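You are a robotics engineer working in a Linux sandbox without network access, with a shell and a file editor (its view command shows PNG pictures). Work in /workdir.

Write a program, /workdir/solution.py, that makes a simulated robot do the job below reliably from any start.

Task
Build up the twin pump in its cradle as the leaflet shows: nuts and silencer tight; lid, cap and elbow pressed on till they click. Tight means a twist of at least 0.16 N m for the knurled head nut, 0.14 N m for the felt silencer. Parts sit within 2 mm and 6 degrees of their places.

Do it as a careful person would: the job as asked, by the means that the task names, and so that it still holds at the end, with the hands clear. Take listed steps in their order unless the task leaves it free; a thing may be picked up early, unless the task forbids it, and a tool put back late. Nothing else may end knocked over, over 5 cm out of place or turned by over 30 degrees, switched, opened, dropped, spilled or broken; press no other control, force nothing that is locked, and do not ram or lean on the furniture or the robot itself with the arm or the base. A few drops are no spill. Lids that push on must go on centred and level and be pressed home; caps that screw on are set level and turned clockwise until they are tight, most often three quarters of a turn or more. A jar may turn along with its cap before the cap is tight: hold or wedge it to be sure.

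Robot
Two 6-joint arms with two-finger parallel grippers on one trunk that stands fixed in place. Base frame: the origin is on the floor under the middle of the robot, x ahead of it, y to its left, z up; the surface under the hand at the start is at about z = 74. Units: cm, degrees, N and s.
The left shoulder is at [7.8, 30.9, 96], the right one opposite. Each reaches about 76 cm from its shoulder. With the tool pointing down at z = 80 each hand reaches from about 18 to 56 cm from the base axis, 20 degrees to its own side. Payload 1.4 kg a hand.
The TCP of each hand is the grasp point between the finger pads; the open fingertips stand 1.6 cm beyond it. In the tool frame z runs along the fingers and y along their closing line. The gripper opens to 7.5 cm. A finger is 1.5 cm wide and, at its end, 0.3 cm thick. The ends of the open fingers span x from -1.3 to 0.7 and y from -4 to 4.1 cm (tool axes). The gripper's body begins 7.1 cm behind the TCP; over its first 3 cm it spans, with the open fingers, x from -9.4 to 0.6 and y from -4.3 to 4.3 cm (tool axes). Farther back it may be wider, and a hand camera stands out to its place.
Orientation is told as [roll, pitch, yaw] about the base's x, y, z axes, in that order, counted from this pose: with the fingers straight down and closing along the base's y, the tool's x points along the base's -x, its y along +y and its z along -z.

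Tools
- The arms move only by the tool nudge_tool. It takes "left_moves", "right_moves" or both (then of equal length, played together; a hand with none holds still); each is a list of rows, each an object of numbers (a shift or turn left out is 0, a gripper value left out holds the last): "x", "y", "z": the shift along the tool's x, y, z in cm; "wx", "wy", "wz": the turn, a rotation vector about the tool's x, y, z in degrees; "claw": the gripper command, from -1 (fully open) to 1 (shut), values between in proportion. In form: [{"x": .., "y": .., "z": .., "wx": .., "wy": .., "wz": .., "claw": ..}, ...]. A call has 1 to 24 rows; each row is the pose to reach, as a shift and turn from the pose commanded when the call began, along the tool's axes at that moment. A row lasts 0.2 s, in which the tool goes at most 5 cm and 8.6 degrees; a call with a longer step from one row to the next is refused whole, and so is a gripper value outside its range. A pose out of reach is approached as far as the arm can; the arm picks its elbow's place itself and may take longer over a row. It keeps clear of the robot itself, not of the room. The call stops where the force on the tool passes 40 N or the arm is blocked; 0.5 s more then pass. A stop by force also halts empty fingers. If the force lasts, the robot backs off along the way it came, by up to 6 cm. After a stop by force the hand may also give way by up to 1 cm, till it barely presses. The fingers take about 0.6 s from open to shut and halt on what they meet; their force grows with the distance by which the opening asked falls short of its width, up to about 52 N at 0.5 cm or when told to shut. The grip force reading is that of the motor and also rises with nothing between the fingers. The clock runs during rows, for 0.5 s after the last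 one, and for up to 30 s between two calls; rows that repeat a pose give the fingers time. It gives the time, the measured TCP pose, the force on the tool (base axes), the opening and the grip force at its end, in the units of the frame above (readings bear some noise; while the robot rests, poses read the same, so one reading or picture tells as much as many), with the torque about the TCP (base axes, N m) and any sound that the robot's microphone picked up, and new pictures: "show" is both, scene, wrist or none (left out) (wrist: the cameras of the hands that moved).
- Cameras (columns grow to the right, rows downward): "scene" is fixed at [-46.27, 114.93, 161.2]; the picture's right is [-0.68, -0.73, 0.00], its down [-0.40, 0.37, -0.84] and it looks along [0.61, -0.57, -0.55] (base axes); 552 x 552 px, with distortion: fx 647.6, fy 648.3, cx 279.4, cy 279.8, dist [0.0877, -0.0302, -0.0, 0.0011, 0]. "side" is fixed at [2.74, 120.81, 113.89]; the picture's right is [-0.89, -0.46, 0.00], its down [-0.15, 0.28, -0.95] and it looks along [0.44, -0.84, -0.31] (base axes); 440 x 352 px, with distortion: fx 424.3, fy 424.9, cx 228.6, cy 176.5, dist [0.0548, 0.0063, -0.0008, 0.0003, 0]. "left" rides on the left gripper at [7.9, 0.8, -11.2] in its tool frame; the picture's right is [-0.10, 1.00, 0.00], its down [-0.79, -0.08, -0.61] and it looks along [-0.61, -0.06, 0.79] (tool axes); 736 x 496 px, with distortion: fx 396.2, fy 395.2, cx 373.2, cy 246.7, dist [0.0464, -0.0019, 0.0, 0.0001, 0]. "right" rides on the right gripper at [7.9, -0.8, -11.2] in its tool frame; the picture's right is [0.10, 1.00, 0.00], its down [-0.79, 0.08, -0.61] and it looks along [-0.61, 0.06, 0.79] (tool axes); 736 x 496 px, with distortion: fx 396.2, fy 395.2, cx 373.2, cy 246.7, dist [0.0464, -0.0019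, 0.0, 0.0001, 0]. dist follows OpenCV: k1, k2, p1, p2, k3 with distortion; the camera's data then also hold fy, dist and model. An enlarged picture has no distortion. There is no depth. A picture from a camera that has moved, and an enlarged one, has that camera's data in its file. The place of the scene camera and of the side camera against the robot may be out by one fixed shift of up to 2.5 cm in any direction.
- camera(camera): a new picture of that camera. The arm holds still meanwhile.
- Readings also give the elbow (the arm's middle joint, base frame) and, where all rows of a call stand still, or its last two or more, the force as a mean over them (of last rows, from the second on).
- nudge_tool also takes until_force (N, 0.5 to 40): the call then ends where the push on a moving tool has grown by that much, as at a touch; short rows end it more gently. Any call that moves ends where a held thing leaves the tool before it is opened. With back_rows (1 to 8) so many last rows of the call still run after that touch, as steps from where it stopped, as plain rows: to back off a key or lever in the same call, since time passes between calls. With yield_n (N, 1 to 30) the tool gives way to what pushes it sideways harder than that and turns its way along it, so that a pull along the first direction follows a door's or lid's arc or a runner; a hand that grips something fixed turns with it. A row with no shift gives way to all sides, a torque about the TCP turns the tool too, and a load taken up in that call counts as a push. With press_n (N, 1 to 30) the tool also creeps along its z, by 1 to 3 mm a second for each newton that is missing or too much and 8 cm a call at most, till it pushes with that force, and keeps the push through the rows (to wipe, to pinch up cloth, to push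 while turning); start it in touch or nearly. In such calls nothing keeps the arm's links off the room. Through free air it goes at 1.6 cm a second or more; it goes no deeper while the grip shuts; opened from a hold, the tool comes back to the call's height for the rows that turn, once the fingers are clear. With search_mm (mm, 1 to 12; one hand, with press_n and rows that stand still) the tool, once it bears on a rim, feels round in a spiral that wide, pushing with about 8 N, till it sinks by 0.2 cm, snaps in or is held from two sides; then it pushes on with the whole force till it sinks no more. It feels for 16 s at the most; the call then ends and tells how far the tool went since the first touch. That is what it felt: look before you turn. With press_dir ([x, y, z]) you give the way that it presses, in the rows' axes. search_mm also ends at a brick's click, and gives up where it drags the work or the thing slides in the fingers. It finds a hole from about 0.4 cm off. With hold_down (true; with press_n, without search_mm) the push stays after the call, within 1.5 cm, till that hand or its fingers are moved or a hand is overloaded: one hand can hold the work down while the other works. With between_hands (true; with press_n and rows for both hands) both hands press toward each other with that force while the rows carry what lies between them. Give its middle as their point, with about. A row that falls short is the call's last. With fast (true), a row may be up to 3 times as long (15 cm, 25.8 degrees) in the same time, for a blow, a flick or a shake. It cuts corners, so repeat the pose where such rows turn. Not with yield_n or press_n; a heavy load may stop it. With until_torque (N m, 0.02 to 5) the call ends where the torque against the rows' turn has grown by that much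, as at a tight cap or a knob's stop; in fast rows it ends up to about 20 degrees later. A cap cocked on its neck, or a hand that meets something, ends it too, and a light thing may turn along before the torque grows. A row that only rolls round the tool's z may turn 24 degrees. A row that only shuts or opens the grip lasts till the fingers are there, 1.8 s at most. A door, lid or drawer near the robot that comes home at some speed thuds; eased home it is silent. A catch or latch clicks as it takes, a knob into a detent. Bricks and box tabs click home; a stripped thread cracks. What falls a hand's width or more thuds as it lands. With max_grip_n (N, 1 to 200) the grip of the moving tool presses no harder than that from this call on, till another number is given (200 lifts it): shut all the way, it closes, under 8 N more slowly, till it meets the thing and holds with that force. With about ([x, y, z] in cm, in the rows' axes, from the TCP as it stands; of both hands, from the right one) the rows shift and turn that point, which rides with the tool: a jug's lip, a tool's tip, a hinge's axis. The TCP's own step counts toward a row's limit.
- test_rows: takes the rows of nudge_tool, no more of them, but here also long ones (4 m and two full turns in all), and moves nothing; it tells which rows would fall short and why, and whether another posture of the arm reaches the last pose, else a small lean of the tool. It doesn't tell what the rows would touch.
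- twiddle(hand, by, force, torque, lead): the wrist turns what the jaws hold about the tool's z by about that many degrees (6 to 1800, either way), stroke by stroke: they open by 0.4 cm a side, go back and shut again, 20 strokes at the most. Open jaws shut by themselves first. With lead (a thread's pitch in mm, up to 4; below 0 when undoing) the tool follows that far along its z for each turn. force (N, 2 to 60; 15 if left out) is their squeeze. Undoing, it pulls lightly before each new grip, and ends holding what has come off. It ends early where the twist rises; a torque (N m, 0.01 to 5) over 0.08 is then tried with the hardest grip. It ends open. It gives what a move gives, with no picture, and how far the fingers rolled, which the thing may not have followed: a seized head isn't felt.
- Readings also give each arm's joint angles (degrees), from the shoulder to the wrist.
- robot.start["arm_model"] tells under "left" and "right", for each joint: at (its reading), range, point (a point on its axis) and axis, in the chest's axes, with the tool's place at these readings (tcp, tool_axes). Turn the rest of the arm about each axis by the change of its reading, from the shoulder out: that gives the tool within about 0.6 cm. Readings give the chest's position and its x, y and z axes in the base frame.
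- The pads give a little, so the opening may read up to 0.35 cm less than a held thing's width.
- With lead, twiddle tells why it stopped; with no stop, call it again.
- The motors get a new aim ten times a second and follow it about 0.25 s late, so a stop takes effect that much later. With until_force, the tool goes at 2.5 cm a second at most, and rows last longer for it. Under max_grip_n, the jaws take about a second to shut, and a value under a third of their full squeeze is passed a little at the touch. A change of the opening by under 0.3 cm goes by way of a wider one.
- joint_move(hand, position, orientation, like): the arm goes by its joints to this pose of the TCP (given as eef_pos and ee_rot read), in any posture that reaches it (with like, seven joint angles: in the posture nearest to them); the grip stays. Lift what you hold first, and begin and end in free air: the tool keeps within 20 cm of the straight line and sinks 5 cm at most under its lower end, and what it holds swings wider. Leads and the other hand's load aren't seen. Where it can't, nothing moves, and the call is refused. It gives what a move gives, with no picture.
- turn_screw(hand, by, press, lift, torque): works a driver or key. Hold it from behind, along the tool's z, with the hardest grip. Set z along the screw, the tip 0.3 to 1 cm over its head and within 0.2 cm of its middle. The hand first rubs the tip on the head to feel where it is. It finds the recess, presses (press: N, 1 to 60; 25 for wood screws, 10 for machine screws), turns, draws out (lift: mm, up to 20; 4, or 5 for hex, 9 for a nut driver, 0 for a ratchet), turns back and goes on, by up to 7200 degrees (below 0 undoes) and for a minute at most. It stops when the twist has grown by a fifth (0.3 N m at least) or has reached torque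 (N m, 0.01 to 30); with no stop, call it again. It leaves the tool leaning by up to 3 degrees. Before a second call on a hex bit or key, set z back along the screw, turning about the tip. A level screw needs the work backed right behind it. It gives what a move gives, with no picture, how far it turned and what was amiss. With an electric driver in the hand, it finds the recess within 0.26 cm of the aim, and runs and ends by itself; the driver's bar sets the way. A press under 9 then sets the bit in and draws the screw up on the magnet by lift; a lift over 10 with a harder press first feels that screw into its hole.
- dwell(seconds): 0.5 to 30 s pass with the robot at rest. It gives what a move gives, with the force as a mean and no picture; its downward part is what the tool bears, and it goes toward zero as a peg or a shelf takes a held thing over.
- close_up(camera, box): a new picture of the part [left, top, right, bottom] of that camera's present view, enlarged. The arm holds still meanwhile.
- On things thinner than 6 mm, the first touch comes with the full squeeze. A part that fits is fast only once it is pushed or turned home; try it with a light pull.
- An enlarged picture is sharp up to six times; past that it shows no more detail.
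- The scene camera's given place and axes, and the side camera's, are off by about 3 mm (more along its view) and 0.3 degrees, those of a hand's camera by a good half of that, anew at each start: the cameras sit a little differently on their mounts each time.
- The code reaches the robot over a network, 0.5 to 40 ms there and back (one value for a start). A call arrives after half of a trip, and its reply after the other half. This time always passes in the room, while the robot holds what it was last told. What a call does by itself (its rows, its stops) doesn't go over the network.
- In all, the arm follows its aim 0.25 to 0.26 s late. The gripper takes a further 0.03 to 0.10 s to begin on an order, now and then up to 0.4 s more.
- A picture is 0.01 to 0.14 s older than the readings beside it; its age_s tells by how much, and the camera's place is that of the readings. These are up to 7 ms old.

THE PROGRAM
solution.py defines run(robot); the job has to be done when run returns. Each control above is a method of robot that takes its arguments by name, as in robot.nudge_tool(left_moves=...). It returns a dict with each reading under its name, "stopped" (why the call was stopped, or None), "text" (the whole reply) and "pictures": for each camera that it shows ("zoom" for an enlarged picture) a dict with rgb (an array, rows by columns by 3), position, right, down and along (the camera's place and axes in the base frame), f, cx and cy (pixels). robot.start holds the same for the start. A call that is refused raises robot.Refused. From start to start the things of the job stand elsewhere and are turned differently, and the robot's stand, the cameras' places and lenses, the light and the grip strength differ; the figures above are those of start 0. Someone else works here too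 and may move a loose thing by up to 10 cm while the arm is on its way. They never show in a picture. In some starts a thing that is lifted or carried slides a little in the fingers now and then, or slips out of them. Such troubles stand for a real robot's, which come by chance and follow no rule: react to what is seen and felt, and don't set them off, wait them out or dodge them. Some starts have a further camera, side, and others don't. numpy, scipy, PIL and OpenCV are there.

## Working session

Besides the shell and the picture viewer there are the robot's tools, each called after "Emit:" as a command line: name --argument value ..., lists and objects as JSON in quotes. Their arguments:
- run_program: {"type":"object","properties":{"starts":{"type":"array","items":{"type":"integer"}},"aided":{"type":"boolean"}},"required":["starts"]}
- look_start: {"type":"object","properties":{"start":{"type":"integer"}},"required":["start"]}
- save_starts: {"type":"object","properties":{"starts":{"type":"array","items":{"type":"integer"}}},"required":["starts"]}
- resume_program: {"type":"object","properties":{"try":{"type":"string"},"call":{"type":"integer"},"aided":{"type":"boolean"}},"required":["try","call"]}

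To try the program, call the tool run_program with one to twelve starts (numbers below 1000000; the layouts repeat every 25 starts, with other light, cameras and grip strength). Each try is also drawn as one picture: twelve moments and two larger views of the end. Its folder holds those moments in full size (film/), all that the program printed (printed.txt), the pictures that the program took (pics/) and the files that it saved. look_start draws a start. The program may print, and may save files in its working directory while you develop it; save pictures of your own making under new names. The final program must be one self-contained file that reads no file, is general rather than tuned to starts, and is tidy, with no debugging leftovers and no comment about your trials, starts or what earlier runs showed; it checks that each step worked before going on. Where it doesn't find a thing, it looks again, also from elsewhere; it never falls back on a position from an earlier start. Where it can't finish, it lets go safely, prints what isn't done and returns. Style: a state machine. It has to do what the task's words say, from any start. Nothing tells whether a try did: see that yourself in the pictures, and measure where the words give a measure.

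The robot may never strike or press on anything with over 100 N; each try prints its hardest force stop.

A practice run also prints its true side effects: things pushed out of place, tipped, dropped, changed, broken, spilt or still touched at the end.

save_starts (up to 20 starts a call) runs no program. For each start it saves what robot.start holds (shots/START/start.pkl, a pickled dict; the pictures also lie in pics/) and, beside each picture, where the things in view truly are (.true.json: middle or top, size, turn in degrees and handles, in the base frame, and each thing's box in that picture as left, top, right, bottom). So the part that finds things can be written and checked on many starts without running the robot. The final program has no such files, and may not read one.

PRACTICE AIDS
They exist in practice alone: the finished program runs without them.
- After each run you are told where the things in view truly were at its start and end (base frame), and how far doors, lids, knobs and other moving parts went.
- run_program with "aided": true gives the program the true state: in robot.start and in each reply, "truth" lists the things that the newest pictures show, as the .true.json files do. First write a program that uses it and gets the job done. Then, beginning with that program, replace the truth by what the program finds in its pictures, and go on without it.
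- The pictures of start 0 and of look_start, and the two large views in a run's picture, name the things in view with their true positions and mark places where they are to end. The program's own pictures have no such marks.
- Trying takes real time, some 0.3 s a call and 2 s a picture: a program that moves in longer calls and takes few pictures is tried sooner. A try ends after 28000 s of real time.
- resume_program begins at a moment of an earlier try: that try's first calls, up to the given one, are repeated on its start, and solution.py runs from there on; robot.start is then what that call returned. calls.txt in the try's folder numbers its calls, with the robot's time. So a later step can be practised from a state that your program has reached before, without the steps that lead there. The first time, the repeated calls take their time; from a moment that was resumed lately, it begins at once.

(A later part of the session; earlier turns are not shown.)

```bash
cd /workdir && cat src/d_arm.py src/e_route.py
```

```text
# ---------------------------------------------------------------- the arms

class Chain:
    """The links of one arm. All methods take any number of postures at once."""

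    UPPER, FORE, BEND, WRIST, HAND, ASIDE = 26.4, 25.23, 13.77, 7.39, 16.64, 4.39
    LOW = np.array([-148.0, -88.0, BEND + 11, -88.0, 2.0, -118.0])
    HIGH = np.array([173.0, 118.0, 175.0, 88.0, 178.0, 118.0])

    def __init__(self, side):
        self.sign = 1.0 if side == "right" else -1.0
        self.foot = np.array([6.0, -30.0 * self.sign, 96.0])

    def forward(self, joints):
        """The places and the axes of the joints, and the tool's pose."""
        swing, lift, elbow, nod, sway, roll = np.radians(np.moveaxis(np.asarray(joints, float), -1, 0))[..., None]
        out = np.cos(swing) * [1, 0, 0] + np.sin(swing) * [0, self.sign, 0]
        across = np.cross(UP, out)

        def lean(angle):
            return np.sin(angle) * out + np.cos(angle) * UP
        pitch = lift + elbow + nod
        shoulder = self.foot + 2 * out
        middle = shoulder + self.UPPER * lean(lift)
        wrist = middle + self.FORE * lean(lift + elbow - np.radians(self.BEND))
        knuckle = wrist + self.WRIST * lean(pitch)
        z = lean(pitch) * np.sin(sway) + across * self.sign * np.cos(sway)
        flat = lean(pitch + np.pi / 2)
        x = flat * np.cos(roll) + np.cross(z, flat) * self.sign * np.sin(roll)
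        tool = np.zeros(z.shape[:-1] + (4, 4))
        tool[..., :3, :] = np.stack([x, np.cross(z, x), z, knuckle + self.HAND * z + self.ASIDE * x], -1)
        tool[..., 3, 3] = 1
        places = np.stack([shoulder - 2 * out, shoulder, middle, wrist, knuckle, knuckle], -2)
        axes = np.stack([self.sign * np.cross(out, across), across, across, across, self.sign * flat, self.sign * z], -2)
        return places, axes, tool

    def tool(self, joints):
        return self.forward(joints)[2]

    def solve(self, tool):
        """The joint angles for a pose of the tool; out of reach, the elbow is straight."""
        x, z = tool[..., :3, 0], tool[..., :3, 2]
        knuckle = tool[..., :3, 3] - self.HAND * z - self.ASIDE * x - self.foot
        out = unit(knuckle * [1, 1, 0])
        pitch = np.arctan2((z * out).sum(-1), z[..., 2]) % (2 * np.pi)
        sway = np.arcsin(np.clip((z * np.cross(UP, out)).sum(-1), -1, 1))
        far = (knuckle * out).sum(-1) - 2 - self.WRIST * np.sin(pitch)
        high = knuckle[..., 2] - self.WRIST * np.cos(pitch)
        fold = (far ** 2 + high ** 2 - self.UPPER ** 2 - self.FORE ** 2) / (2 * self.UPPER * self.FORE)
        fold = np.arccos(np.clip(fold, -1, 1))
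        lift = np.arctan2(far, high) - np.arctan2(self.FORE * np.sin(fold), self.UPPER + self.FORE * np.cos(fold))
        elbow = fold + np.radians(self.BEND)
        flat = out * np.cos(pitch)[..., None] - UP * np.sin(pitch)[..., None]
        roll = np.arctan2((x * np.cross(z, flat)).sum(-1), (x * flat).sum(-1))
        return np.degrees(np.stack([self.sign * np.arctan2(out[..., 1], out[..., 0]), lift, elbow, pitch - lift - elbow,
                                    np.pi / 2 - self.sign * sway, self.sign * roll], -1))

    def slack(self, joints):
        """Degrees left to the nearest joint limit."""
        return np.minimum(joints - self.LOW, self.HIGH - joints).min(-1)

    def rates(self, joints, point):
        """How a point that rides with the tool shifts and turns for each joint's degree, in base axes."""
        places, axes, _ = self.forward(joints)
        return np.r_[np.radians(np.cross(axes, point - places)).T, axes.T]

    def torques(self, joints):
        """The torque of the arm's weight on each joint, in N m."""
        places, axes, tool = self.forward(joints)
        hand = tool[..., :3, :] @ [-2, 0, -12, 1]
        masses = ((places[..., 1:3, :].mean(-2), 1.0, 2), (places[..., 2:4, :].mean(-2), 1.0, 3),
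                  (places[..., 4, :], 0.6, 4), (hand, 0.7, 6))
        return sum((np.cross(where[..., None, :] - places, -0.098 * mass * UP) * axes).sum(-1) * (np.arange(6) < count)
                   for where, mass, count in masses)


class Gauge:
    """Kalman filter of how the true arms differ from their readings, and of where the pump stands.

    Per arm it holds the joints' zero errors and their give under load, a step of the arm's foot,
    a step of the tool, and a further step of the tool that holds only near the present posture.
    """

    ZERO, GIVE, FOOT, TOOL, LOCAL = (slice(6 * k, 6 * k + 6) for k in range(5))
    PUMP = slice(60, 66)
    LOCAL_DOUBT = np.array([0.06, 0.06, 0.06, 0.2, 0.2, 0.2])

    def __init__(self):
        doubt = np.r_[[2.6] * 6, 0.01, 0.12, 0.25, 0.5, 0.5, 0.4, 0.15, 0.15, 0.15, 0.3, 0.6, 0.2,
                      0.08, 0.08, 0.12, 0.25, 0.25, 0.25, self.LOCAL_DOUBT]
        state = np.zeros(30)
        state[self.GIVE] = 0.0, 0.03, 0.1, 0.6, 1.0, 0.4
        self.state = np.r_[state, state, np.zeros(6)]
        self.doubt = np.diag(np.r_[doubt, doubt, np.full(6, 1e-3)] ** 2)
        self.pump_origin = None

    @property
    def pump(self):
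        return self.pump_origin @ step(self.state[self.PUMP])

    def place_pump(self, where):
        self.pump_origin = where
        self.state[self.PUMP] = 0
        self.doubt[self.PUMP, :] = self.doubt[:, self.PUMP] = 0
        self.doubt[self.PUMP, self.PUMP] = spread([2, 2, 0.06], [0.1, 0.1, 4])

    def learn(self, rows, total, offset, left):
        """Takes in a result `offset` with covariance `left`, where `total` was its covariance beforehand."""
        gain = self.doubt @ rows.T @ np.linalg.inv(total)
        self.state += gain @ offset
        self.doubt -= gain @ (total - left) @ gain.T
        self.doubt = (self.doubt + self.doubt.T) / 2

    def fade(self, first, keep):
        """Lets the local step of the arm whose states begin at `first` fade after a move."""
        local = np.arange(first + self.LOCAL.start, first + self.LOCAL.stop)
        self.state[local] *= keep
        self.doubt[local, :] *= keep
        self.doubt[:, local] *= keep
        self.doubt[local, local] += (1 - keep ** 2) * self.LOCAL_DOUBT ** 2


class Arm:
    """One arm: its readings, its true pose, and moves that allow for the friction in its joints."""

    OPEN = 7.5
    TIPS = np.array([0.0, 0.0, 1.5])
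    FRICTION = np.array([0.22, 0.72, 0.52, 0.5, 0.5, 0.38])
    PLAY = np.array([0.15, 0.03, 0.0, 0.0, 0.08, 0.03])
    JERK = np.array([0.08, 0.14, 0.14, 0.14, 0.08, 0.12])
    SAG = np.array([0.4, 1.2, 1.0, 1.0, 3.0, 2.0])
    STIFFNESS = np.radians([80, 80, 80, 10, 10, 10])
    SUBSETS = np.array(list(itertools.product((0.0, 1.0), repeat=6)))

    def __init__(self, robot, side, gauge):
        self.robot, self.side, self.gauge = robot, side, gauge
        self.chain = Chain(side)
        self.first = 0 if side == "left" else 30
        self.mount = camera_mount(side)
        self.friction, self.sag = self.FRICTION.copy(), np.zeros(6)
        self.joints, self.clicks = None, 0
        self.take(robot.start)
        self.aim, self.astray = self.joints.copy(), True
        # The joints' errors are known to all but cancel at the fingertips.
        posture = np.array([0.0, 26.0, 94.0, 60.0, 90.0, 0.0])
        rows = self.sensitivity(posture)[:3]
        miss = step_of(inverse(self.true(posture)) @ shifted(self.chain.tool(posture), -0.4 * UP))[:3]
        total, noise = rows @ gauge.doubt @ rows.T, 0.3 ** 2 * np.eye(3)
        share = total @ np.linalg.inv(total + noise)
        gauge.learn(rows, total, share @ miss, share @ noise)

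    # -- readings and true poses

    def take(self, reply):
        turned = Rotation.from_euler("xyz", reply[self.side + "_ee_rot"], degrees=True).as_matrix()
        joints = self.chain.solve(pose(reply[self.side + "_eef_pos"], turned @ DOWNWARD))
        if self.joints is not None:
            self.gauge.fade(self.first, 0.98 * np.exp(-norm(joints - self.joints) / 25))
        self.joints = joints
        self.width = float(reply[self.side + "_width"])
        self.force = np.array(reply[self.side + "_wrist_force"], float)
        self.reply = reply
        heard = reply.get("text", "").partition("heard:")[2]
        self.clicks += "snap" in heard or "click" in heard

    def errors(self, part):
        return self.gauge.state[self.first:self.first + 30][part]

    def foot_step(self):
        foot = pose(self.chain.foot)
        return foot @ step(self.errors(Gauge.FOOT)) @ inverse(foot)

    def bend(self, joints):
        return self.errors(Gauge.ZERO) + self.errors(Gauge.GIVE) * self.chain.torques(joints)

    def true(self, joints):
        """The tool's true pose at these readings."""
        return self.foot_step() @ self.chain.tool(joints + self.bend(joints)) @ step(
            self.errors(Gauge.TOOL) + self.errors(Gauge.LOCAL))

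    def joints_for(self, tool):
        """The readings at which the tool truly has this pose."""
        links = self.chain.solve(inverse(self.foot_step()) @ tool @ inverse(
            step(self.errors(Gauge.TOOL) + self.errors(Gauge.LOCAL))))
        return links - self.bend(links - self.errors(Gauge.ZERO))

    def slack(self, joints):
        return np.minimum(self.chain.slack(joints), (joints + self.bend(joints))[..., 2] - Chain.LOW[2])

    @property
    def links(self):
        """The readings less the play in the gears."""
        return self.joints - self.PLAY * np.clip((self.aim - self.joints) / 0.3, -1, 1)

    @property
    def tool(self):
        return self.true(self.links)

    @property
    def camera(self):
        return self.tool @ self.mount

    def sensitivity(self, joints):
        """How the tool's true pose, as a step in its own frame, changes with the gauge's states."""
        tool = self.true(joints)
        rates = np.kron(np.eye(2), tool[:3, :3].T) @ self.chain.rates(joints + self.bend(joints), tool[:3, 3])
        rows = np.zeros((6, len(self.gauge.state)))
        rows[:, self.first:self.first + 30] = np.c_[
            rates, rates * self.chain.torques(joints), adjoint(inverse(tool) @ pose(self.chain.foot)), np.eye(6), np.eye(6)]
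        return rows

    # -- moves

    def claw(self, width):
        return float(np.clip(1 - 2 * width / self.OPEN, -1, 1))

    def send(self, aims, width=None, **options):
        """Plays these joint aims as rows of one call."""
        back = inverse(self.chain.tool(self.aim))
        rows = [dict(zip(("x", "y", "z", "wx", "wy", "wz"), map(float, step_of(back @ tool))))
                for tool in self.chain.tool(np.array(aims))]
        if width is not None:
            rows = [dict(row, claw=self.claw(width)) for row in rows]
        self.take(self.robot.nudge_tool(**{self.side + "_moves": rows}, **options))
        self.aim = np.array(aims[-1])
        if self.reply["stopped"]:
            self.aim = self.joints.copy()
        elif "out of reach" in self.reply["text"] or np.abs(self.aim - self.joints).max() > 14:
            self.aim, self.astray = self.joints.copy(), True
        return self.reply

    def leads(self, way):
        """How far the aims must run ahead for the joints to move this way against their friction."""
        return np.where(way == 0, self.aim - self.joints, self.sag + way * self.friction)

    def learn_leads(self, way):
        """Takes note of how far the joints lag after they have moved this way in free air."""
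        miss = self.aim - self.joints - self.leads(way)
        usual = miss.clip(-0.4, 0.4)
        self.sag = np.clip(self.sag + 0.15 * usual + 0.7 * (miss - usual).clip(-self.SAG / 2, self.SAG / 2), -self.SAG, self.SAG)
        self.friction = np.clip(self.friction + 0.06 * usual * way, 0.5 * self.FRICTION, 1.6 * self.FRICTION)

    def strain(self, force, point, joints):
        """How far the aims must lie beyond the joints for a point of the tool to push with this force."""
        rates = self.chain.rates(joints, carry(self.chain.tool(joints), point))
        return np.degrees(rates[:3].T @ force) / 100 / self.STIFFNESS

    def follow(self, path, pace=4.0, push=None, **options):
        """Moves through these readings, gently at both ends, at `pace` cm a row at most. False if stopped.

        With `push`, the fingertips bear down with so many newtons all along.
        """
        path, stride = np.r_[[self.joints], path], 3 if options.get("fast") else 1
        tools = self.chain.tool(path)
        shifts = np.linalg.norm(np.diff(tools[:, :3, 3], axis=0), axis=1)
        turns = Rotation.from_matrix(tools[:-1, :3, :3].transpose(0, 2, 1) @ tools[1:, :3, :3]).magnitude()
        swings = np.abs(np.diff(path[:, :3], axis=0)).max(1)
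        needs = [shifts / pace, np.degrees(turns) / min(1.7 * pace + 1, 7.5 * stride), swings / min(1.5 + 2 * pace, 8)]
        run = np.r_[0, np.cumsum(np.max(needs, 0) + 1e-6)]
        ease = 2.5 if path[-1, 2] < 70 and run[-1] > 1.5 else 1.0
        count = int(np.ceil(run[-1] + (1 + ease) / 2))
        speeds = np.minimum(np.minimum(np.arange(count) + 0.5, (np.arange(count)[::-1] + 0.5) / ease), 1.0)
        marks = np.r_[0, np.cumsum(speeds)] * run[-1] / speeds.sum()
        stations = np.stack([np.interp(marks, run, column) for column in path.T], 1)
        aims, turning, change = [], stations[0], np.zeros(6)
        idle = self.aim - self.joints if push is None else self.sag
        for station in stations[1:]:
            moved = np.abs(station - turning) > 0.08
            change = np.where(moved, np.where((station - turning) * change > 0, change, 0) + station - turning, change)
            turning = np.where(moved, station, turning)
            aims.append(station + np.where(change == 0, idle, self.leads(np.sign(change)))
                        + self.strain(-(push or 0) * UP, self.TIPS, station))
        while len(aims):
            rows = self.short_rows(aims, stride)
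            aims = rows[24:]
            if self.send(rows[:24], **options)["stopped"]:
                return False
        if push is None and run[-1] > 3:
            self.learn_leads(np.sign(change) * (np.abs(change) > 1))
        return True

    def short_rows(self, aims, stride=1):
        """Keeps the aims short of a straight elbow, and splits rows that would be refused as too long."""
        rows, pending = [self.aim], list(np.maximum(aims, Chain.LOW - 1.5)[::-1])
        while pending:
            move = step_of(inverse(self.chain.tool(rows[-1])) @ self.chain.tool(pending[-1]))
            if max(norm(move[:3]) / 4.8, norm(move[3:]) / 8.4) > stride:
                pending.append((rows[-1] + pending[-1]) / 2)
            else:
                rows.append(pending.pop())
        return rows[1:]

    def glide(self, goal, pace=1.5, **options):
        """Moves the tool straight to a true pose. False if it was stopped."""
        return self.follow(self.joints_for(between(self.tool, goal)), pace, **options)

    def eased(self, tools):
        """The readings along these poses, as far as they go, with the tool leaning outward where the arm needs it."""
        across = np.cross(unit((tools[0, :3, 3] - self.chain.foot) * [1, 1, 0]), UP) @ tools[0, :3, :3]
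        joints = self.joints_for(tools[:, None] @ np.array([swung(self.TIPS, lean * across) for lean in range(25)]))
        fits = self.slack(joints) > min(self.slack(self.joints) - 0.3, 1.0)
        count = max(np.argmin(np.r_[fits.any(1), False]), 1)
        return joints[np.arange(count), np.maximum.accumulate(fits.argmax(1))[:count]]

    def miss(self, goal, point):
        """What is left to go, in base axes, at a point of the tool."""
        tool = self.tool
        return np.r_[carry(goal, point) - carry(tool, point), turn_of(goal[:3, :3] @ tool[:3, :3].T)]

    def rates(self, point):
        return self.chain.rates(self.joints, carry(self.chain.tool(self.joints), point))

    def best_change(self, miss, point, scales):
        """The change of the joints that best removes the miss, sparing joints whose jerks would do more harm."""
        rates = self.rates(point) / scales[:, None]
        used = rates * self.SUBSETS[:, None, :]
        changes = np.linalg.solve(used.transpose(0, 2, 1) @ used + 0.02 * np.eye(6),
                                  (used.transpose(0, 2, 1) @ (miss / scales))[..., None])[..., 0]
        costs = ((changes @ rates.T - miss / scales) ** 2).sum(1) + self.SUBSETS @ ((self.JERK * rates) ** 2).sum(0)
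        return changes[np.argmin(costs[1:]) + 1]

    def creep(self, goal, point, scales):
        """One small move toward a true pose, in free air."""
        change = self.best_change(self.miss(goal, point), point, scales)
        before, way = self.joints, np.sign(change)
        aim = self.links + change + self.leads(way) + self.PLAY * way
        aim = np.where(way * (aim - self.aim) < np.abs(change) * 0.6, self.aim + 0.6 * change, aim)
        self.send(self.short_rows([np.where(way == 0, self.aim, aim)]))
        self.learn_leads(way * (way * (self.joints - before) > 0.25))

    def settle(self, goal, point=(0, 0, 0), across=0.06, along=0.12, angle=1.0, tries=8):
        """Brings a point of the tool to its place in free air, within these bounds. True if it got there."""
        scales = np.array([across, across, along, angle, angle, 0.7 * angle])
        for attempt in range(tries + 1):
            miss = self.miss(goal, point) / scales
            if max(norm(miss[:2]), abs(miss[2]), norm(miss[3:])) < 1 + 0.08 * attempt:
                return True
            if attempt < tries:
                self.creep(goal, point, scales)
        return False

    def bear(self, force, point):
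        """Makes a point of the tool push with this force, in base axes, from where it is."""
        aim = self.joints + self.sag + self.strain(force, point, self.joints)
        self.send(self.short_rows([(self.aim + aim) / 2, aim]))

    def relax(self):
        self.bear(np.zeros(3), self.TIPS)

    def grip(self, width, rows=1, **options):
        return self.send([self.aim] * rows, width, **options)

    def regain(self):
        """Makes the aim known again after the robot has moved it by itself. Needs free air."""
        aim = self.chain.tool(self.aim)
        angles = Rotation.from_matrix(aim[:3, :3] @ DOWNWARD).as_euler("xyz", degrees=True)
        self.take(self.robot.joint_move(hand=self.side, position=aim[:3, 3].tolist(), orientation=angles.tolist(),
                                        like=list(self.reply[self.side + "_joint angles"])))
        self.astray, self.sag = False, np.zeros(6)

    # -- pictures

    def picture(self):
        return View(self.robot.camera(camera=self.side)["pictures"][self.side])

    def close_up(self, lens, points, sharpness=55.0):
        """An enlarged picture of these points of the camera's frame, with at most so many pixels to the cm."""
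        pixels = lens.project(points).clip(0, lens.size - 1)
        least = lens.focal[0] / (sharpness * points[:, 2].mean())
        size = np.clip(max((np.ptp(pixels, axis=0) / lens.size).max() * 1.1, least), 0.17, 1) * lens.size
        corner = np.clip((pixels.min(0) + pixels.max(0) - size) / 2, 0, lens.size - size)
        box = [int(value) for value in np.r_[corner, corner + size]]
        return View(self.robot.close_up(camera=self.side, box=box)["pictures"]["zoom"])


# ---------------------------------------------------------------- room to move

class Space:
    """The room that an arm has among obstacles, with a given opening and load."""

    ROOMY, HIGH = 1.7, 7.8

    def __init__(self, arm, obstacles, width, load=None):
        self.arm, self.obstacles = arm, obstacles
        self.hand = self.centres, self.radii = hand_balls(arm.side, width)
        self.low = self.centres[:, 2] > -0.5
        if load is not None:
            self.centres = np.r_[self.centres, load]
            self.radii = np.r_[self.radii, np.zeros(len(load))]
            self.low = np.r_[self.low, np.ones(len(load), bool)]

    def gaps(self, joints, enough=ROOMY, graze=0.0):
        """The narrowest gap at each posture. Fingertips and load may come `graze` nearer to the table."""
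        return np.minimum(*self.room(joints, enough, graze))

    def room(self, joints, enough=ROOMY, graze=0.0):
        """For each posture, the gap to the obstacles and the height over the table."""
        tools = self.arm.true(joints)
        centres = self.centres @ tools[:, :3, :3].transpose(0, 2, 1) + tools[:, None, :3, 3]
        places, axes, _ = self.arm.chain.forward(joints)
        motor = -self.arm.chain.sign * axes[:, 4]
        links = [places[:, 2] + share * (places[:, 3] - places[:, 2]) for share in (0.3, 0.5, 0.7, 0.85, 1.0)]
        links += [places[:, 3:5].mean(1), places[:, 4] + 3.5 * motor, places[:, 4] + 6.5 * motor]
        centres = np.concatenate([centres, np.stack(links, 1)], 1)
        radii = np.r_[self.radii, np.full(len(links), 4.6)]
        above = centres[..., 2] - radii - TABLE + graze * np.r_[self.low, np.zeros(len(links))]
        gaps = np.minimum(self.obstacles.gaps(centres, radii, enough).min(1), self.own_gaps(joints, enough))
        return gaps, above.min(1)

    def own_gaps(self, joints, enough):
        """How near the hand comes to the trunk and to its own arm, by the readings, as the robot itself judges it."""
        (centres, radii), (places, _, tools) = self.hand, self.arm.chain.forward(joints)
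        centres = centres @ tools[:, :3, :3].transpose(0, 2, 1) + tools[:, None, :3, 3]
        upper, offsets = unit(places[:, 2:3] - places[:, 1:2]), centres - places[:, 1:2]
        along = (offsets * upper).sum(2, keepdims=True).clip(0, Chain.UPPER)
        gaps = [np.linalg.norm(offsets - along * upper, axis=2) - radii - 5.5,
                np.linalg.norm((centres - self.arm.chain.foot)[..., :2], axis=2) - radii - 6.6,
                TRUNK.gaps(centres, radii, enough + 0.9) - 0.9]
        return np.min(gaps, (0, 2))

    def route(self, start, goal):
        """Readings along a clear way between two postures, or None."""
        ends = np.array([start, goal])
        end_gaps, end_heights = self.room(ends)
        end_places = self.arm.chain.tool(ends)[:, :3, 3]
        if end_gaps[1] < -0.4 or self.arm.slack(goal) < -1.5:
            return None

        def leg(a, b):
            count = int(np.abs((b - a) * [1.0, 1.0, 0.8, 0.5, 0.4, 0.3]).max() / 1.2) + 1
            return a + np.outer(np.arange(1, count + 1) / count, b - a)

        def clear(joints):
            away = np.linalg.norm(self.arm.chain.tool(joints)[:, None, :3, 3] - end_places, axis=2)
            gaps, heights = self.room(joints)
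            roomy = gaps >= np.minimum((end_gaps - 0.15 + 0.15 * away).min(1), self.ROOMY - 0.2)
            high = heights >= np.minimum((end_heights - 0.5 + 0.25 * away).min(1), self.HIGH)
            return roomy & high & (self.arm.slack(joints) > min(self.arm.slack(ends).min() - 0.1, 0))

        if clear(leg(start, goal)).all():
            return leg(start, goal)
        random = np.random.default_rng(0)
        for count, wander in ((60, 1.0), (150, 1.6)):
            nodes = start + np.outer(random.uniform(-0.5, 1.5, count).clip(0, 1), goal - start)
            change = random.normal(size=(count, 6)) * [4, 0, 9, 6, 4, 8] * wander
            change[:, 1] = -random.uniform(2, 32 * wander, count)
            change[:, 3] -= change[:, 1] * random.uniform(0.3, 1, count) + change[:, 2]
            nodes = nodes + change
            raised = np.array([shifted(tool, UP * rise) for tool in self.arm.true(ends) for rise in (2, 4, 7, 11, 16)])
            nodes = np.r_[self.arm.joints_for(raised), nodes]
            nodes = nodes[self.arm.slack(nodes) > 3]
            nodes = np.r_[ends, nodes[clear(nodes)]]
            lengths = np.linalg.norm((nodes[:, None] - nodes) * [1.0, 1.0, 0.8, 0.5, 0.4, 0.3], axis=2) + 4
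            lengths[0, 1] = lengths[1, 0] = np.inf
            checked = set()
            for _ in range(4 * count):
                total, before = dijkstra(np.where(np.isfinite(lengths), lengths, 0), indices=1, return_predecessors=True)
                if not np.isfinite(total[0]):
                    break
                stops = [0]
                while stops[-1] != 1:
                    stops.append(before[stops[-1]])
                for a, b in zip(stops, stops[1:]):
                    if (a, b) not in checked and not clear(leg(nodes[a], nodes[b])).all():
                        lengths[a, b] = lengths[b, a] = np.inf
                        break
                    checked.add((a, b))
                else:
                    return np.concatenate([leg(nodes[a], nodes[b]) for a, b in zip(stops, stops[1:])])
        return None
```

```bash
cd /workdir && cat src/b_vision.py
```

```text
# ---------------------------------------------------------------- shapes and their fit to pictures

def outline(length, width, radius=0.0, centre=(0, 0), corners=6):
    """Counter-clockwise corner points of a rounded rectangle."""
    points = []
    for quarter, (sx, sy) in enumerate(((1, 1), (-1, 1), (-1, -1), (1, -1))):
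        for angle in np.linspace(0, np.pi / 2, corners if radius else 1) + quarter * np.pi / 2:
            points.append([sx * (length / 2 - radius) + radius * np.cos(angle),
                           sy * (width / 2 - radius) + radius * np.sin(angle)])
    return np.array(points) + centre


def circle(radius, centre=(0, 0), corners=48):
    angles = np.arange(corners) * 2 * np.pi / corners
    return radius * np.c_[np.cos(angles), np.sin(angles)] + centre


def at_height(points, z):
    return np.c_[points, np.full(len(points), float(z))]


class Solid:
    """A convex body."""

    def __init__(self, planes, corners):
        self.planes, self.corners = planes, corners
        self.low, self.high = corners.min(0), corners.max(0)
        self.centre = (self.low + self.high) / 2
        self.radius = np.linalg.norm(corners - self.centre, axis=1).max()


class Shape:
    """Edges that show in a picture, and convex solids that hide edges."""

    def __init__(self, spacing=0.25, contrast=1.0):
        self.spacing, self.contrast = spacing, contrast
        self.points, self.tangents = np.zeros((0, 3)), np.zeros((0, 3))
        self.posts, self.solids = [], []

    def line(self, corners, closed=False):
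        corners = np.array(corners, float)
        if closed:
            corners = np.r_[corners, corners[:1]]
        run = np.r_[0, np.cumsum(np.linalg.norm(np.diff(corners, axis=0), axis=1))]
        count = max(int(run[-1] / self.spacing + 0.37), 14 if closed else 2)
        marks = (np.arange(count) + 0.5) * run[-1] / count

        def along(s):
            return np.stack([np.interp(s, run, c) for c in corners.T], 1)
        self.points = np.r_[self.points, along(marks)]
        self.tangents = np.r_[self.tangents, unit(along(marks + 0.02) - along(marks - 0.02))]
        return self

    def loop(self, points, z):
        return self.line(at_height(points, z), closed=True)

    def ring(self, radius, z, centre=(0, 0)):
        return self.loop(circle(radius, centre), z)

    def post(self, radius, start, end):
        """A round bar, of which the two flanks show."""
        self.posts.append((radius, np.array(start, float), np.array(end, float)))
        return self

    def solid(self, corners):
        corners = np.array(corners, float)
        self.solids.append(Solid(np.unique(ConvexHull(corners).equations.round(4), axis=0), corners))
        return self

    def prism(self, points, low, high):
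        return self.solid(np.r_[at_height(points, low), at_height(points, high)])

    def block(self, points, low, high):
        return self.prism(points, low, high).loop(points, low).loop(points, high)

    def column(self, radius, low, high, centre=(0, 0)):
        self.post(radius, (*centre, low), (*centre, high))
        return self.prism(circle(radius, centre, 20), low, high)

    def add(self, other, where=np.eye(4), edges=True):
        rotation, shift = where[:3, :3], where[:3, 3]
        if edges:
            self.points = np.r_[self.points, carry(where, other.points)]
            self.tangents = np.r_[self.tangents, other.tangents @ rotation.T]
            self.posts += [(r, carry(where, a), carry(where, b)) for r, a, b in other.posts]
        for solid in other.solids:
            normals = solid.planes[:, :3] @ rotation.T
            self.solids.append(Solid(np.c_[normals, solid.planes[:, 3] - normals @ shift], carry(where, solid.corners)))
        return self

    def hides(self, eye, points, grow=-0.03):
        """Tells for each point whether a solid lies between it and the eye."""
        hidden = np.zeros(len(points), bool)
        rays = points - eye
        directions = unit(rays)
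        for solid in self.solids:
            planes, offset = solid.planes, solid.centre - eye
            near = np.flatnonzero(~hidden & (offset @ offset - (directions @ offset) ** 2 < (solid.radius + 0.3) ** 2))
            if not len(near):
                continue
            rate = rays[near] @ planes[:, :3].T
            rate[np.abs(rate) < 1e-9] = 1e-9
            cross = (grow - planes[:, :3] @ eye - planes[:, 3]) / rate
            enter = np.where(rate < 0, cross, 0).max(1)
            leave = np.where(rate > 0, cross, 1).min(1)
            hidden[near] = np.maximum(enter, 0) < np.minimum(leave, 1)
        return hidden

    def edges(self, eye):
        """Points and tangents of all edges as seen from the eye, hidden ones included."""
        points, tangents = [self.points], [self.tangents]
        for radius, start, end in self.posts:
            axis = unit(end - start)
            toward = eye - start - axis * ((eye - start) @ axis)
            ratio = min(radius / max(norm(toward), 1e-6), 1.0)
            toward = unit(toward)
            count = max(int(norm(end - start) / self.spacing + 0.37), 2)
            spine = start + np.outer((np.arange(count) + 0.5) / count, end - start)
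            for side in (-1, 1):
                points.append(spine + radius * (ratio * toward + side * np.sqrt(1 - ratio ** 2) * np.cross(axis, toward)))
                tangents.append(np.tile(axis, (count, 1)))
        return np.concatenate(points), np.concatenate(tangents)

    def gaps(self, centres, radii, enough):
        """How far each ball is from the solids, at least; gaps wider than `enough` are not told apart."""
        flat = centres.reshape(-1, 3)
        radii = np.broadcast_to(radii, centres.shape[:-1]).ravel()
        gaps = np.full(len(flat), float(enough))
        low, high = flat.T - radii - enough, flat.T + radii + enough
        lowest, highest = low.min(1), high.max(1)
        for solid in self.solids:
            if (lowest > solid.high).any() or (highest < solid.low).any():
                continue
            near = np.flatnonzero((low[2] < solid.high[2]) & (low[1] < solid.high[1]) & (high[1] > solid.low[1]))
            near = near[(low[0, near] < solid.high[0]) & (high[0, near] > solid.low[0])]
            outside = (flat[near] @ solid.planes[:, :3].T + solid.planes[:, 3]).max(1)
            beyond = np.maximum(np.maximum(solid.low - flat[near], flat[near] - solid.high), 0)
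            outside = np.where(outside > 0, np.maximum(outside, np.linalg.norm(beyond, axis=1)), outside)
            gaps[near] = np.minimum(gaps[near], outside - radii[near])
        return gaps.reshape(centres.shape[:-1])


class View:
    """One picture with its lens."""

    BINS = 8

    def __init__(self, picture):
        self.rgb = np.ascontiguousarray(picture["rgb"], np.uint8)
        self.size = np.array(self.rgb.shape[1::-1])
        self.focal = np.array([picture["f"], picture.get("fy", picture["f"])], float)
        self.centre = np.array([picture["cx"], picture["cy"]], float)
        self.dist = np.array(picture.get("dist", np.zeros(5)), float)
        self.stated = pose(picture["position"], Rotation.from_matrix(
            np.c_[picture["right"], picture["down"], picture["along"]]).as_matrix())
        self._slopes = self._distances = self._colours = None

    def project(self, points):
        depth = np.maximum(points[..., 2], 0.5)
        x, y = points[..., 0] / depth, points[..., 1] / depth
        if self.dist.any():
            k1, k2, p1, p2, _ = self.dist
            r2 = np.minimum(x * x + y * y, 3.0)
            gain = 1 + r2 * (k1 + k2 * r2) + 2 * (p2 * x + p1 * y)
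            x, y = x * gain + p2 * r2, y * gain + p1 * r2
        return np.stack([x * self.focal[0] + self.centre[0], y * self.focal[1] + self.centre[1]], -1)

    def rays(self, pixels):
        flat = (np.asarray(pixels, float).reshape(-1, 1, 2) - self.centre) / self.focal
        flat = cv2.undistortPoints(flat, np.eye(3), self.dist)[:, 0]
        return np.c_[flat, np.ones(len(flat))]

    def holds(self, pixels, border=3):
        x, y = pixels[..., 0], pixels[..., 1]
        return (x > border) & (y > border) & (x < self.size[0] - 1 - border) & (y < self.size[1] - 1 - border)

    def colours(self):
        """For each colour name, how well each pixel fits it, from 0 to 1."""
        if self._colours is None:
            red, green, blue = cv2.split(cv2.GaussianBlur(self.rgb.astype(np.float32), (0, 0), 0.9))
            light = (red + green + blue) / 3 + 6
            greenness = np.minimum((green - red) / 0.42, (green - blue) / 0.2) / light
            mat = greenness > 0.55
            level = light / (np.median(light[mat]) if mat.mean() > 0.03 else 75.0)
            warmth, redness = (np.minimum(red, green) - blue) / light, (red - green) / light

            def over(value, low, high):
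                return np.clip((value - low) / (high - low), 0, 1)
            maps = {"mat": over(greenness, 0.35, 0.65) * over(level, 0.25, 0.45),
                    "red": over(redness, 0.35, 0.7) * over(warmth, 0.4, 0.25),
                    "copper": over(redness, 0.2, 0.4) * over(warmth, 0.15, 0.3),
                    "yellow": over(warmth, 0.15, 0.4) * over(redness, 0.6, 0.4) * over(redness, -0.15, -0.03),
                    "blue": over((blue - np.maximum(red, green)) / light, 0.12, 0.35)}
            maps["plain"] = 1 - np.max(list(maps.values()), 0)
            maps["dark"] = np.maximum(maps["plain"] * over(level, 1.3, 0.9), over(level, 0.7, 0.5))
            maps["light"] = maps["plain"] * over(level, 0.9, 1.3)
            maps["paper"] = over(level, 1.1, 1.5) * over((red - blue) / light, -0.12, -0.04)
            self._colours = maps
        return self._colours

    def colour(self, name, pixels):
        """How well these pixels fit a colour, or miss it if its name begins with "not"."""
        cells = np.rint(pixels.clip(0, self.size - 1)).astype(int)
        values = self.colours()[name.split()[-1]][cells[..., 1], cells[..., 0]]
        return 1 - values if name.startswith("not") else values

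    def slopes(self):
        """Colour gradients along the columns and the rows, scaled so that 1 is a faint edge."""
        if self._slopes is None:
            light = cv2.GaussianBlur(np.sqrt(self.rgb.astype(np.float32) + 12), (0, 0), 0.9)
            mixed = cv2.transform(light, np.array([[.58, .58, .58], [1.2, -1.2, 0], [.6, .6, -1.2]], np.float32))
            gx, gy = (cv2.Sobel(mixed, cv2.CV_32F, *order, scale=0.125) for order in ((1, 0), (0, 1)))
            grain = np.median(np.linalg.norm(gx[::4, ::4], axis=2))
            scale = 1 / max(0.045, 2.5 * grain)
            self._slopes = gx * scale, gy * scale
        return self._slopes

    def distances(self):
        """For each edge direction, the distance to the nearest edge of that direction, at half size."""
        if self._distances is None:
            gx, gy = self.slopes()
            xx, yy, xy = (gx * gx).sum(2), (gy * gy).sum(2), (gx * gy).sum(2)
            angle = 0.5 * np.arctan2(2 * xy, xx - yy)
            strength = np.sqrt(np.hypot(2 * xy, xx - yy)) * 100
            found = cv2.Canny(*((strength * f(angle)).clip(-3e4, 3e4).astype(np.int16) for f in (np.cos, np.sin)),
                              110, 200, L2gradient=True)
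            rows, columns = np.nonzero(found)
            bins = angle[rows, columns] * self.BINS / np.pi
            maps = []
            for k in range(self.BINS):
                free = np.ones((self.size[::-1] + 1) // 2, np.uint8)
                alike = np.abs(wrap(bins - k, self.BINS)) < 0.9
                free[rows[alike] // 2, columns[alike] // 2] = 0
                maps.append(np.minimum(cv2.distanceTransform(free, cv2.DIST_L2, 3) * 2, 255).astype(np.uint8))
            self._distances = np.array(maps)
        return self._distances

    def peaks(self, pixels, normals, reach, contrast=1.0, count=4):
        """The nearest strong edges along each normal: their offsets and their weights."""
        offsets = np.arange(-reach, reach + 1, dtype=np.float32)
        grid = (pixels[:, None] + offsets[None, :, None] * normals[:, None]).astype(np.float32)
        tangent = (normals[:, None, ::-1] * [1.5, -1.5]).astype(np.float32)
        gx, gy = (sum(cv2.remap(g, grid + k * tangent, None, cv2.INTER_LINEAR) for k in (-1, 0, 1)) / 3
                  for g in self.slopes())
        nx, ny = normals[:, 0, None, None], normals[:, 1, None, None]
        power = np.sqrt(((gx * nx + gy * ny) ** 2).sum(2))
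        aside = np.sqrt(((gy * nx - gx * ny) ** 2).sum(2))
        left, middle, right = power[:, :-2], power[:, 1:-1], power[:, 2:]
        clean = np.maximum(middle - 1.6 * aside[:, 1:-1], 0)
        weight = ((middle > left) & (middle >= right)) * clean ** 2 / (clean ** 2 + 1.5 * contrast ** 2)
        weight *= 0.6 + 0.4 * middle / (middle.max(1, keepdims=True) + 1e-6)
        place = offsets[1:-1] + 0.5 * (right - left) / np.maximum(2 * middle - left - right, 1e-6)
        best = np.argsort(-weight * np.exp(-(offsets[1:-1] / reach) ** 2), axis=1)[:, :count]
        return np.take_along_axis(place.clip(-reach, reach), best, 1), np.take_along_axis(weight, best, 1)


class Fit:
    """The pose of a shape in a camera's frame, from the edges in one picture.

    `guess` is the expected pose and `doubt` its covariance, as a step in the shape's frame.
    `cover` holds solids, in the camera's frame, that may hide the shape.
    """

    def __init__(self, view, shape, guess, doubt, cover=None):
        self.view, self.shape, self.cover = view, shape, cover
        self.guess, self.doubt = guess, doubt
        self.pose, self.info = guess, np.zeros((6, 6))
        self.score, self.count, self.rank = 0.0, 0, -9.0
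        self.measured = np.zeros(6)

    def visible(self, where):
        eye = inverse(where)[:3, 3]
        points, tangents = self.shape.edges(eye)
        seen = carry(where, points)
        keep = np.flatnonzero((seen[:, 2] > 2) & self.view.holds(self.view.project(seen)))
        keep = keep[~self.shape.hides(eye, points[keep])]
        if self.cover is not None:
            keep = keep[~self.cover.hides(np.zeros(3), seen[keep], 0.06)]
        return points[keep], tangents[keep]

    def linearise(self, where, points, tangents):
        """Pixels of the edge points, their normals, and how the pixels move with a step."""
        seen = carry(where, points)
        pixels = self.view.project(seen)
        by_shift = np.stack([(self.view.project(seen + 0.01 * axis) - pixels) / 0.01 for axis in where[:3, :3].T], 2)
        by_turn = np.radians(np.cross(points[:, None], by_shift))
        normals = unit(np.einsum("nij,nj->ni", by_shift, tangents))[:, ::-1] * [1, -1]
        return pixels, normals, np.concatenate([by_shift, by_turn], 2)

    def search(self, keep=3, tries=1500):
        """Scatters poses over the doubt and returns those that lie best on the picture's edges."""
        points, tangents = self.visible(self.guess)
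        if len(points) < 12:
            return []
        random = np.random.default_rng(0)
        some = random.permutation(len(points))[:160]
        points, tangents = points[some], tangents[some]
        _, normals, moves = self.linearise(self.guess, points, tangents)
        root = np.linalg.cholesky(self.doubt)
        _, gains, axes = np.linalg.svd((moves @ root).reshape(-1, 6) / np.sqrt(len(points)), full_matrices=False)
        maps = self.view.distances()
        bins = np.rint(np.arctan2(normals[:, 1], normals[:, 0]) * View.BINS / np.pi).astype(int) % View.BINS
        draws = np.r_[np.zeros((1, 6)), random.normal(size=(tries, 6)) * 1.2]
        blur = max(gains[0] * 0.5, 4.0)
        while True:
            steps = draws @ axes @ root.T
            moved = points @ Rotation.from_rotvec(steps[:, 3:], degrees=True).as_matrix().transpose(0, 2, 1)
            pixels = self.view.project(carry(self.guess, moved + steps[:, None, :3]))
            cell = (pixels.clip(0, self.view.size - 1) / 2).astype(int)
            miss = np.where(self.view.holds(pixels), maps[bins, cell[..., 1], cell[..., 0]] / blur, 0.8)
            cost = np.minimum(miss, 1).mean(1) + 0.003 * (draws ** 2).sum(1)
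            order = np.argsort(cost)
            if blur <= 4.0:
                break
            blur = max(blur * 0.55, 4.0)
            parents = draws[order[:40]]
            jitter = random.normal(size=(tries // 2, 6)) * np.minimum(0.6 * blur / gains, 0.5)
            draws = np.r_[parents, parents[np.arange(tries // 2) % 40] + jitter]
        chosen = []
        for k in order[:200]:
            if len(chosen) < keep and all(norm((draws[k] - draws[j]) * gains) > 5 for j in chosen):
                chosen.append(k)
        return [self.guess @ step(steps[k]) for k in chosen]

    def refine(self, where, blurs=(4.0, 2.2, 1.2)):
        """Pulls the edges onto the picture from this pose, and keeps the result if it is the best so far."""
        stiffness = np.linalg.inv(self.doubt)
        points, tangents = self.visible(where)
        for blur in blurs:
            if blur == blurs[-1]:
                points, tangents = self.visible(where)
            if len(points) < 12:
                return self
            pixels, normals, moves = self.linearise(where, points, tangents)
            rows = np.einsum("ni,nij->nj", normals, moves)
            places, weights = self.view.peaks(pixels, normals, int(3 * blur + 3), self.shape.contrast)
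            offset, change = step_of(inverse(self.guess) @ where), np.zeros(6)
            for _ in range(6):
                miss = places - (rows @ change)[:, None]
                match = weights * np.exp(-0.5 * (miss / blur) ** 2)
                share = match / (match.sum(1, keepdims=True) + 0.15)
                scale = min(1.0, 60 / len(points)) / blur ** 2
                info = scale * rows.T @ (rows * share.sum(1)[:, None])
                pull = scale * rows.T @ (share * places).sum(1)
                change = np.linalg.solve(info + stiffness, pull - stiffness @ offset)
            where = where @ step(change)
        score = float(np.minimum(match.max(1) / 0.6, 1).mean())
        total = offset + change
        rank = score * len(points) / (len(points) + 15) - 0.003 * total @ stiffness @ total
        if rank > self.rank:
            self.pose, self.info, self.score, self.count, self.rank = where, info, score, len(points), rank
            self.measured = pull + info @ offset
        return self

    def run(self, keep=3, tries=1500):
        self.refine(self.guess)
        for start in self.search(keep, tries) if keep else ():
            self.refine(start)
        return self.temper() if self.count else self

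    def temper(self):
        """Allows for small errors of the shape's own measures, which tell most on its distance."""
        eye = inverse(self.pose)[:3, 3]
        points = self.visible(self.pose)[0]
        if len(points):
            size = max(np.sqrt(points.var(0).sum()), 0.5)
            ray = np.r_[eye - points.mean(0), 0, 0, 0] * 0.01 / size
            damping = np.linalg.inv(np.eye(6) + self.info @ (np.outer(ray, ray) + spread(0.005, 0.3 / size)))
            self.info, self.measured = damping @ self.info, damping @ self.measured
            self.pose = self.guess @ step(self.left @ self.measured)
        return self

    @property
    def left(self):
        """The covariance of the fitted pose."""
        return np.linalg.inv(self.info + np.linalg.inv(self.doubt))

    @property
    def offset(self):
        return step_of(inverse(self.guess) @ self.pose)




class Paint:
    """The colours of a thing: groups of points in its frame, each with the colour that should show there.

    A group may hold several sets of points; each of its points then needs the colour in one set only.
    """

    def __init__(self, *groups):
        self.groups = [(name, np.array(sets, float), enough) for name, enough, *sets in groups]

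    def match(self, view, poses, hidden=None, count=None):
        """For poses in the camera's frame: how well the worst group fits, and the share of points in view."""
        worst, shown = np.ones(len(poses)), np.ones(len(poses))
        for name, sets, enough in self.groups[:count]:
            alive = np.flatnonzero(worst > 0.3)
            points = sets @ poses[alive, None, :3, :3].transpose(0, 1, 3, 2) + poses[alive, None, None, :3, 3]
            pixels = view.project(points)
            seen = view.holds(pixels) & (points[..., 2] > 3)
            if hidden is not None:
                cells = pixels.clip(0, view.size - 1).astype(int)
                seen &= ~hidden[cells[..., 1], cells[..., 0]]
            values, seen = view.colour(name, pixels).max(1), seen.all(1)
            mean = ((values * seen).sum(1) + 0.27) / (seen.sum(1) + 0.3)
            worst[alive] = np.minimum(worst[alive], np.minimum(mean / enough, 1) * (0.85 + 0.15 * mean))
            shown[alive] = np.minimum(shown[alive], seen.mean(1))
        return worst, shown
```

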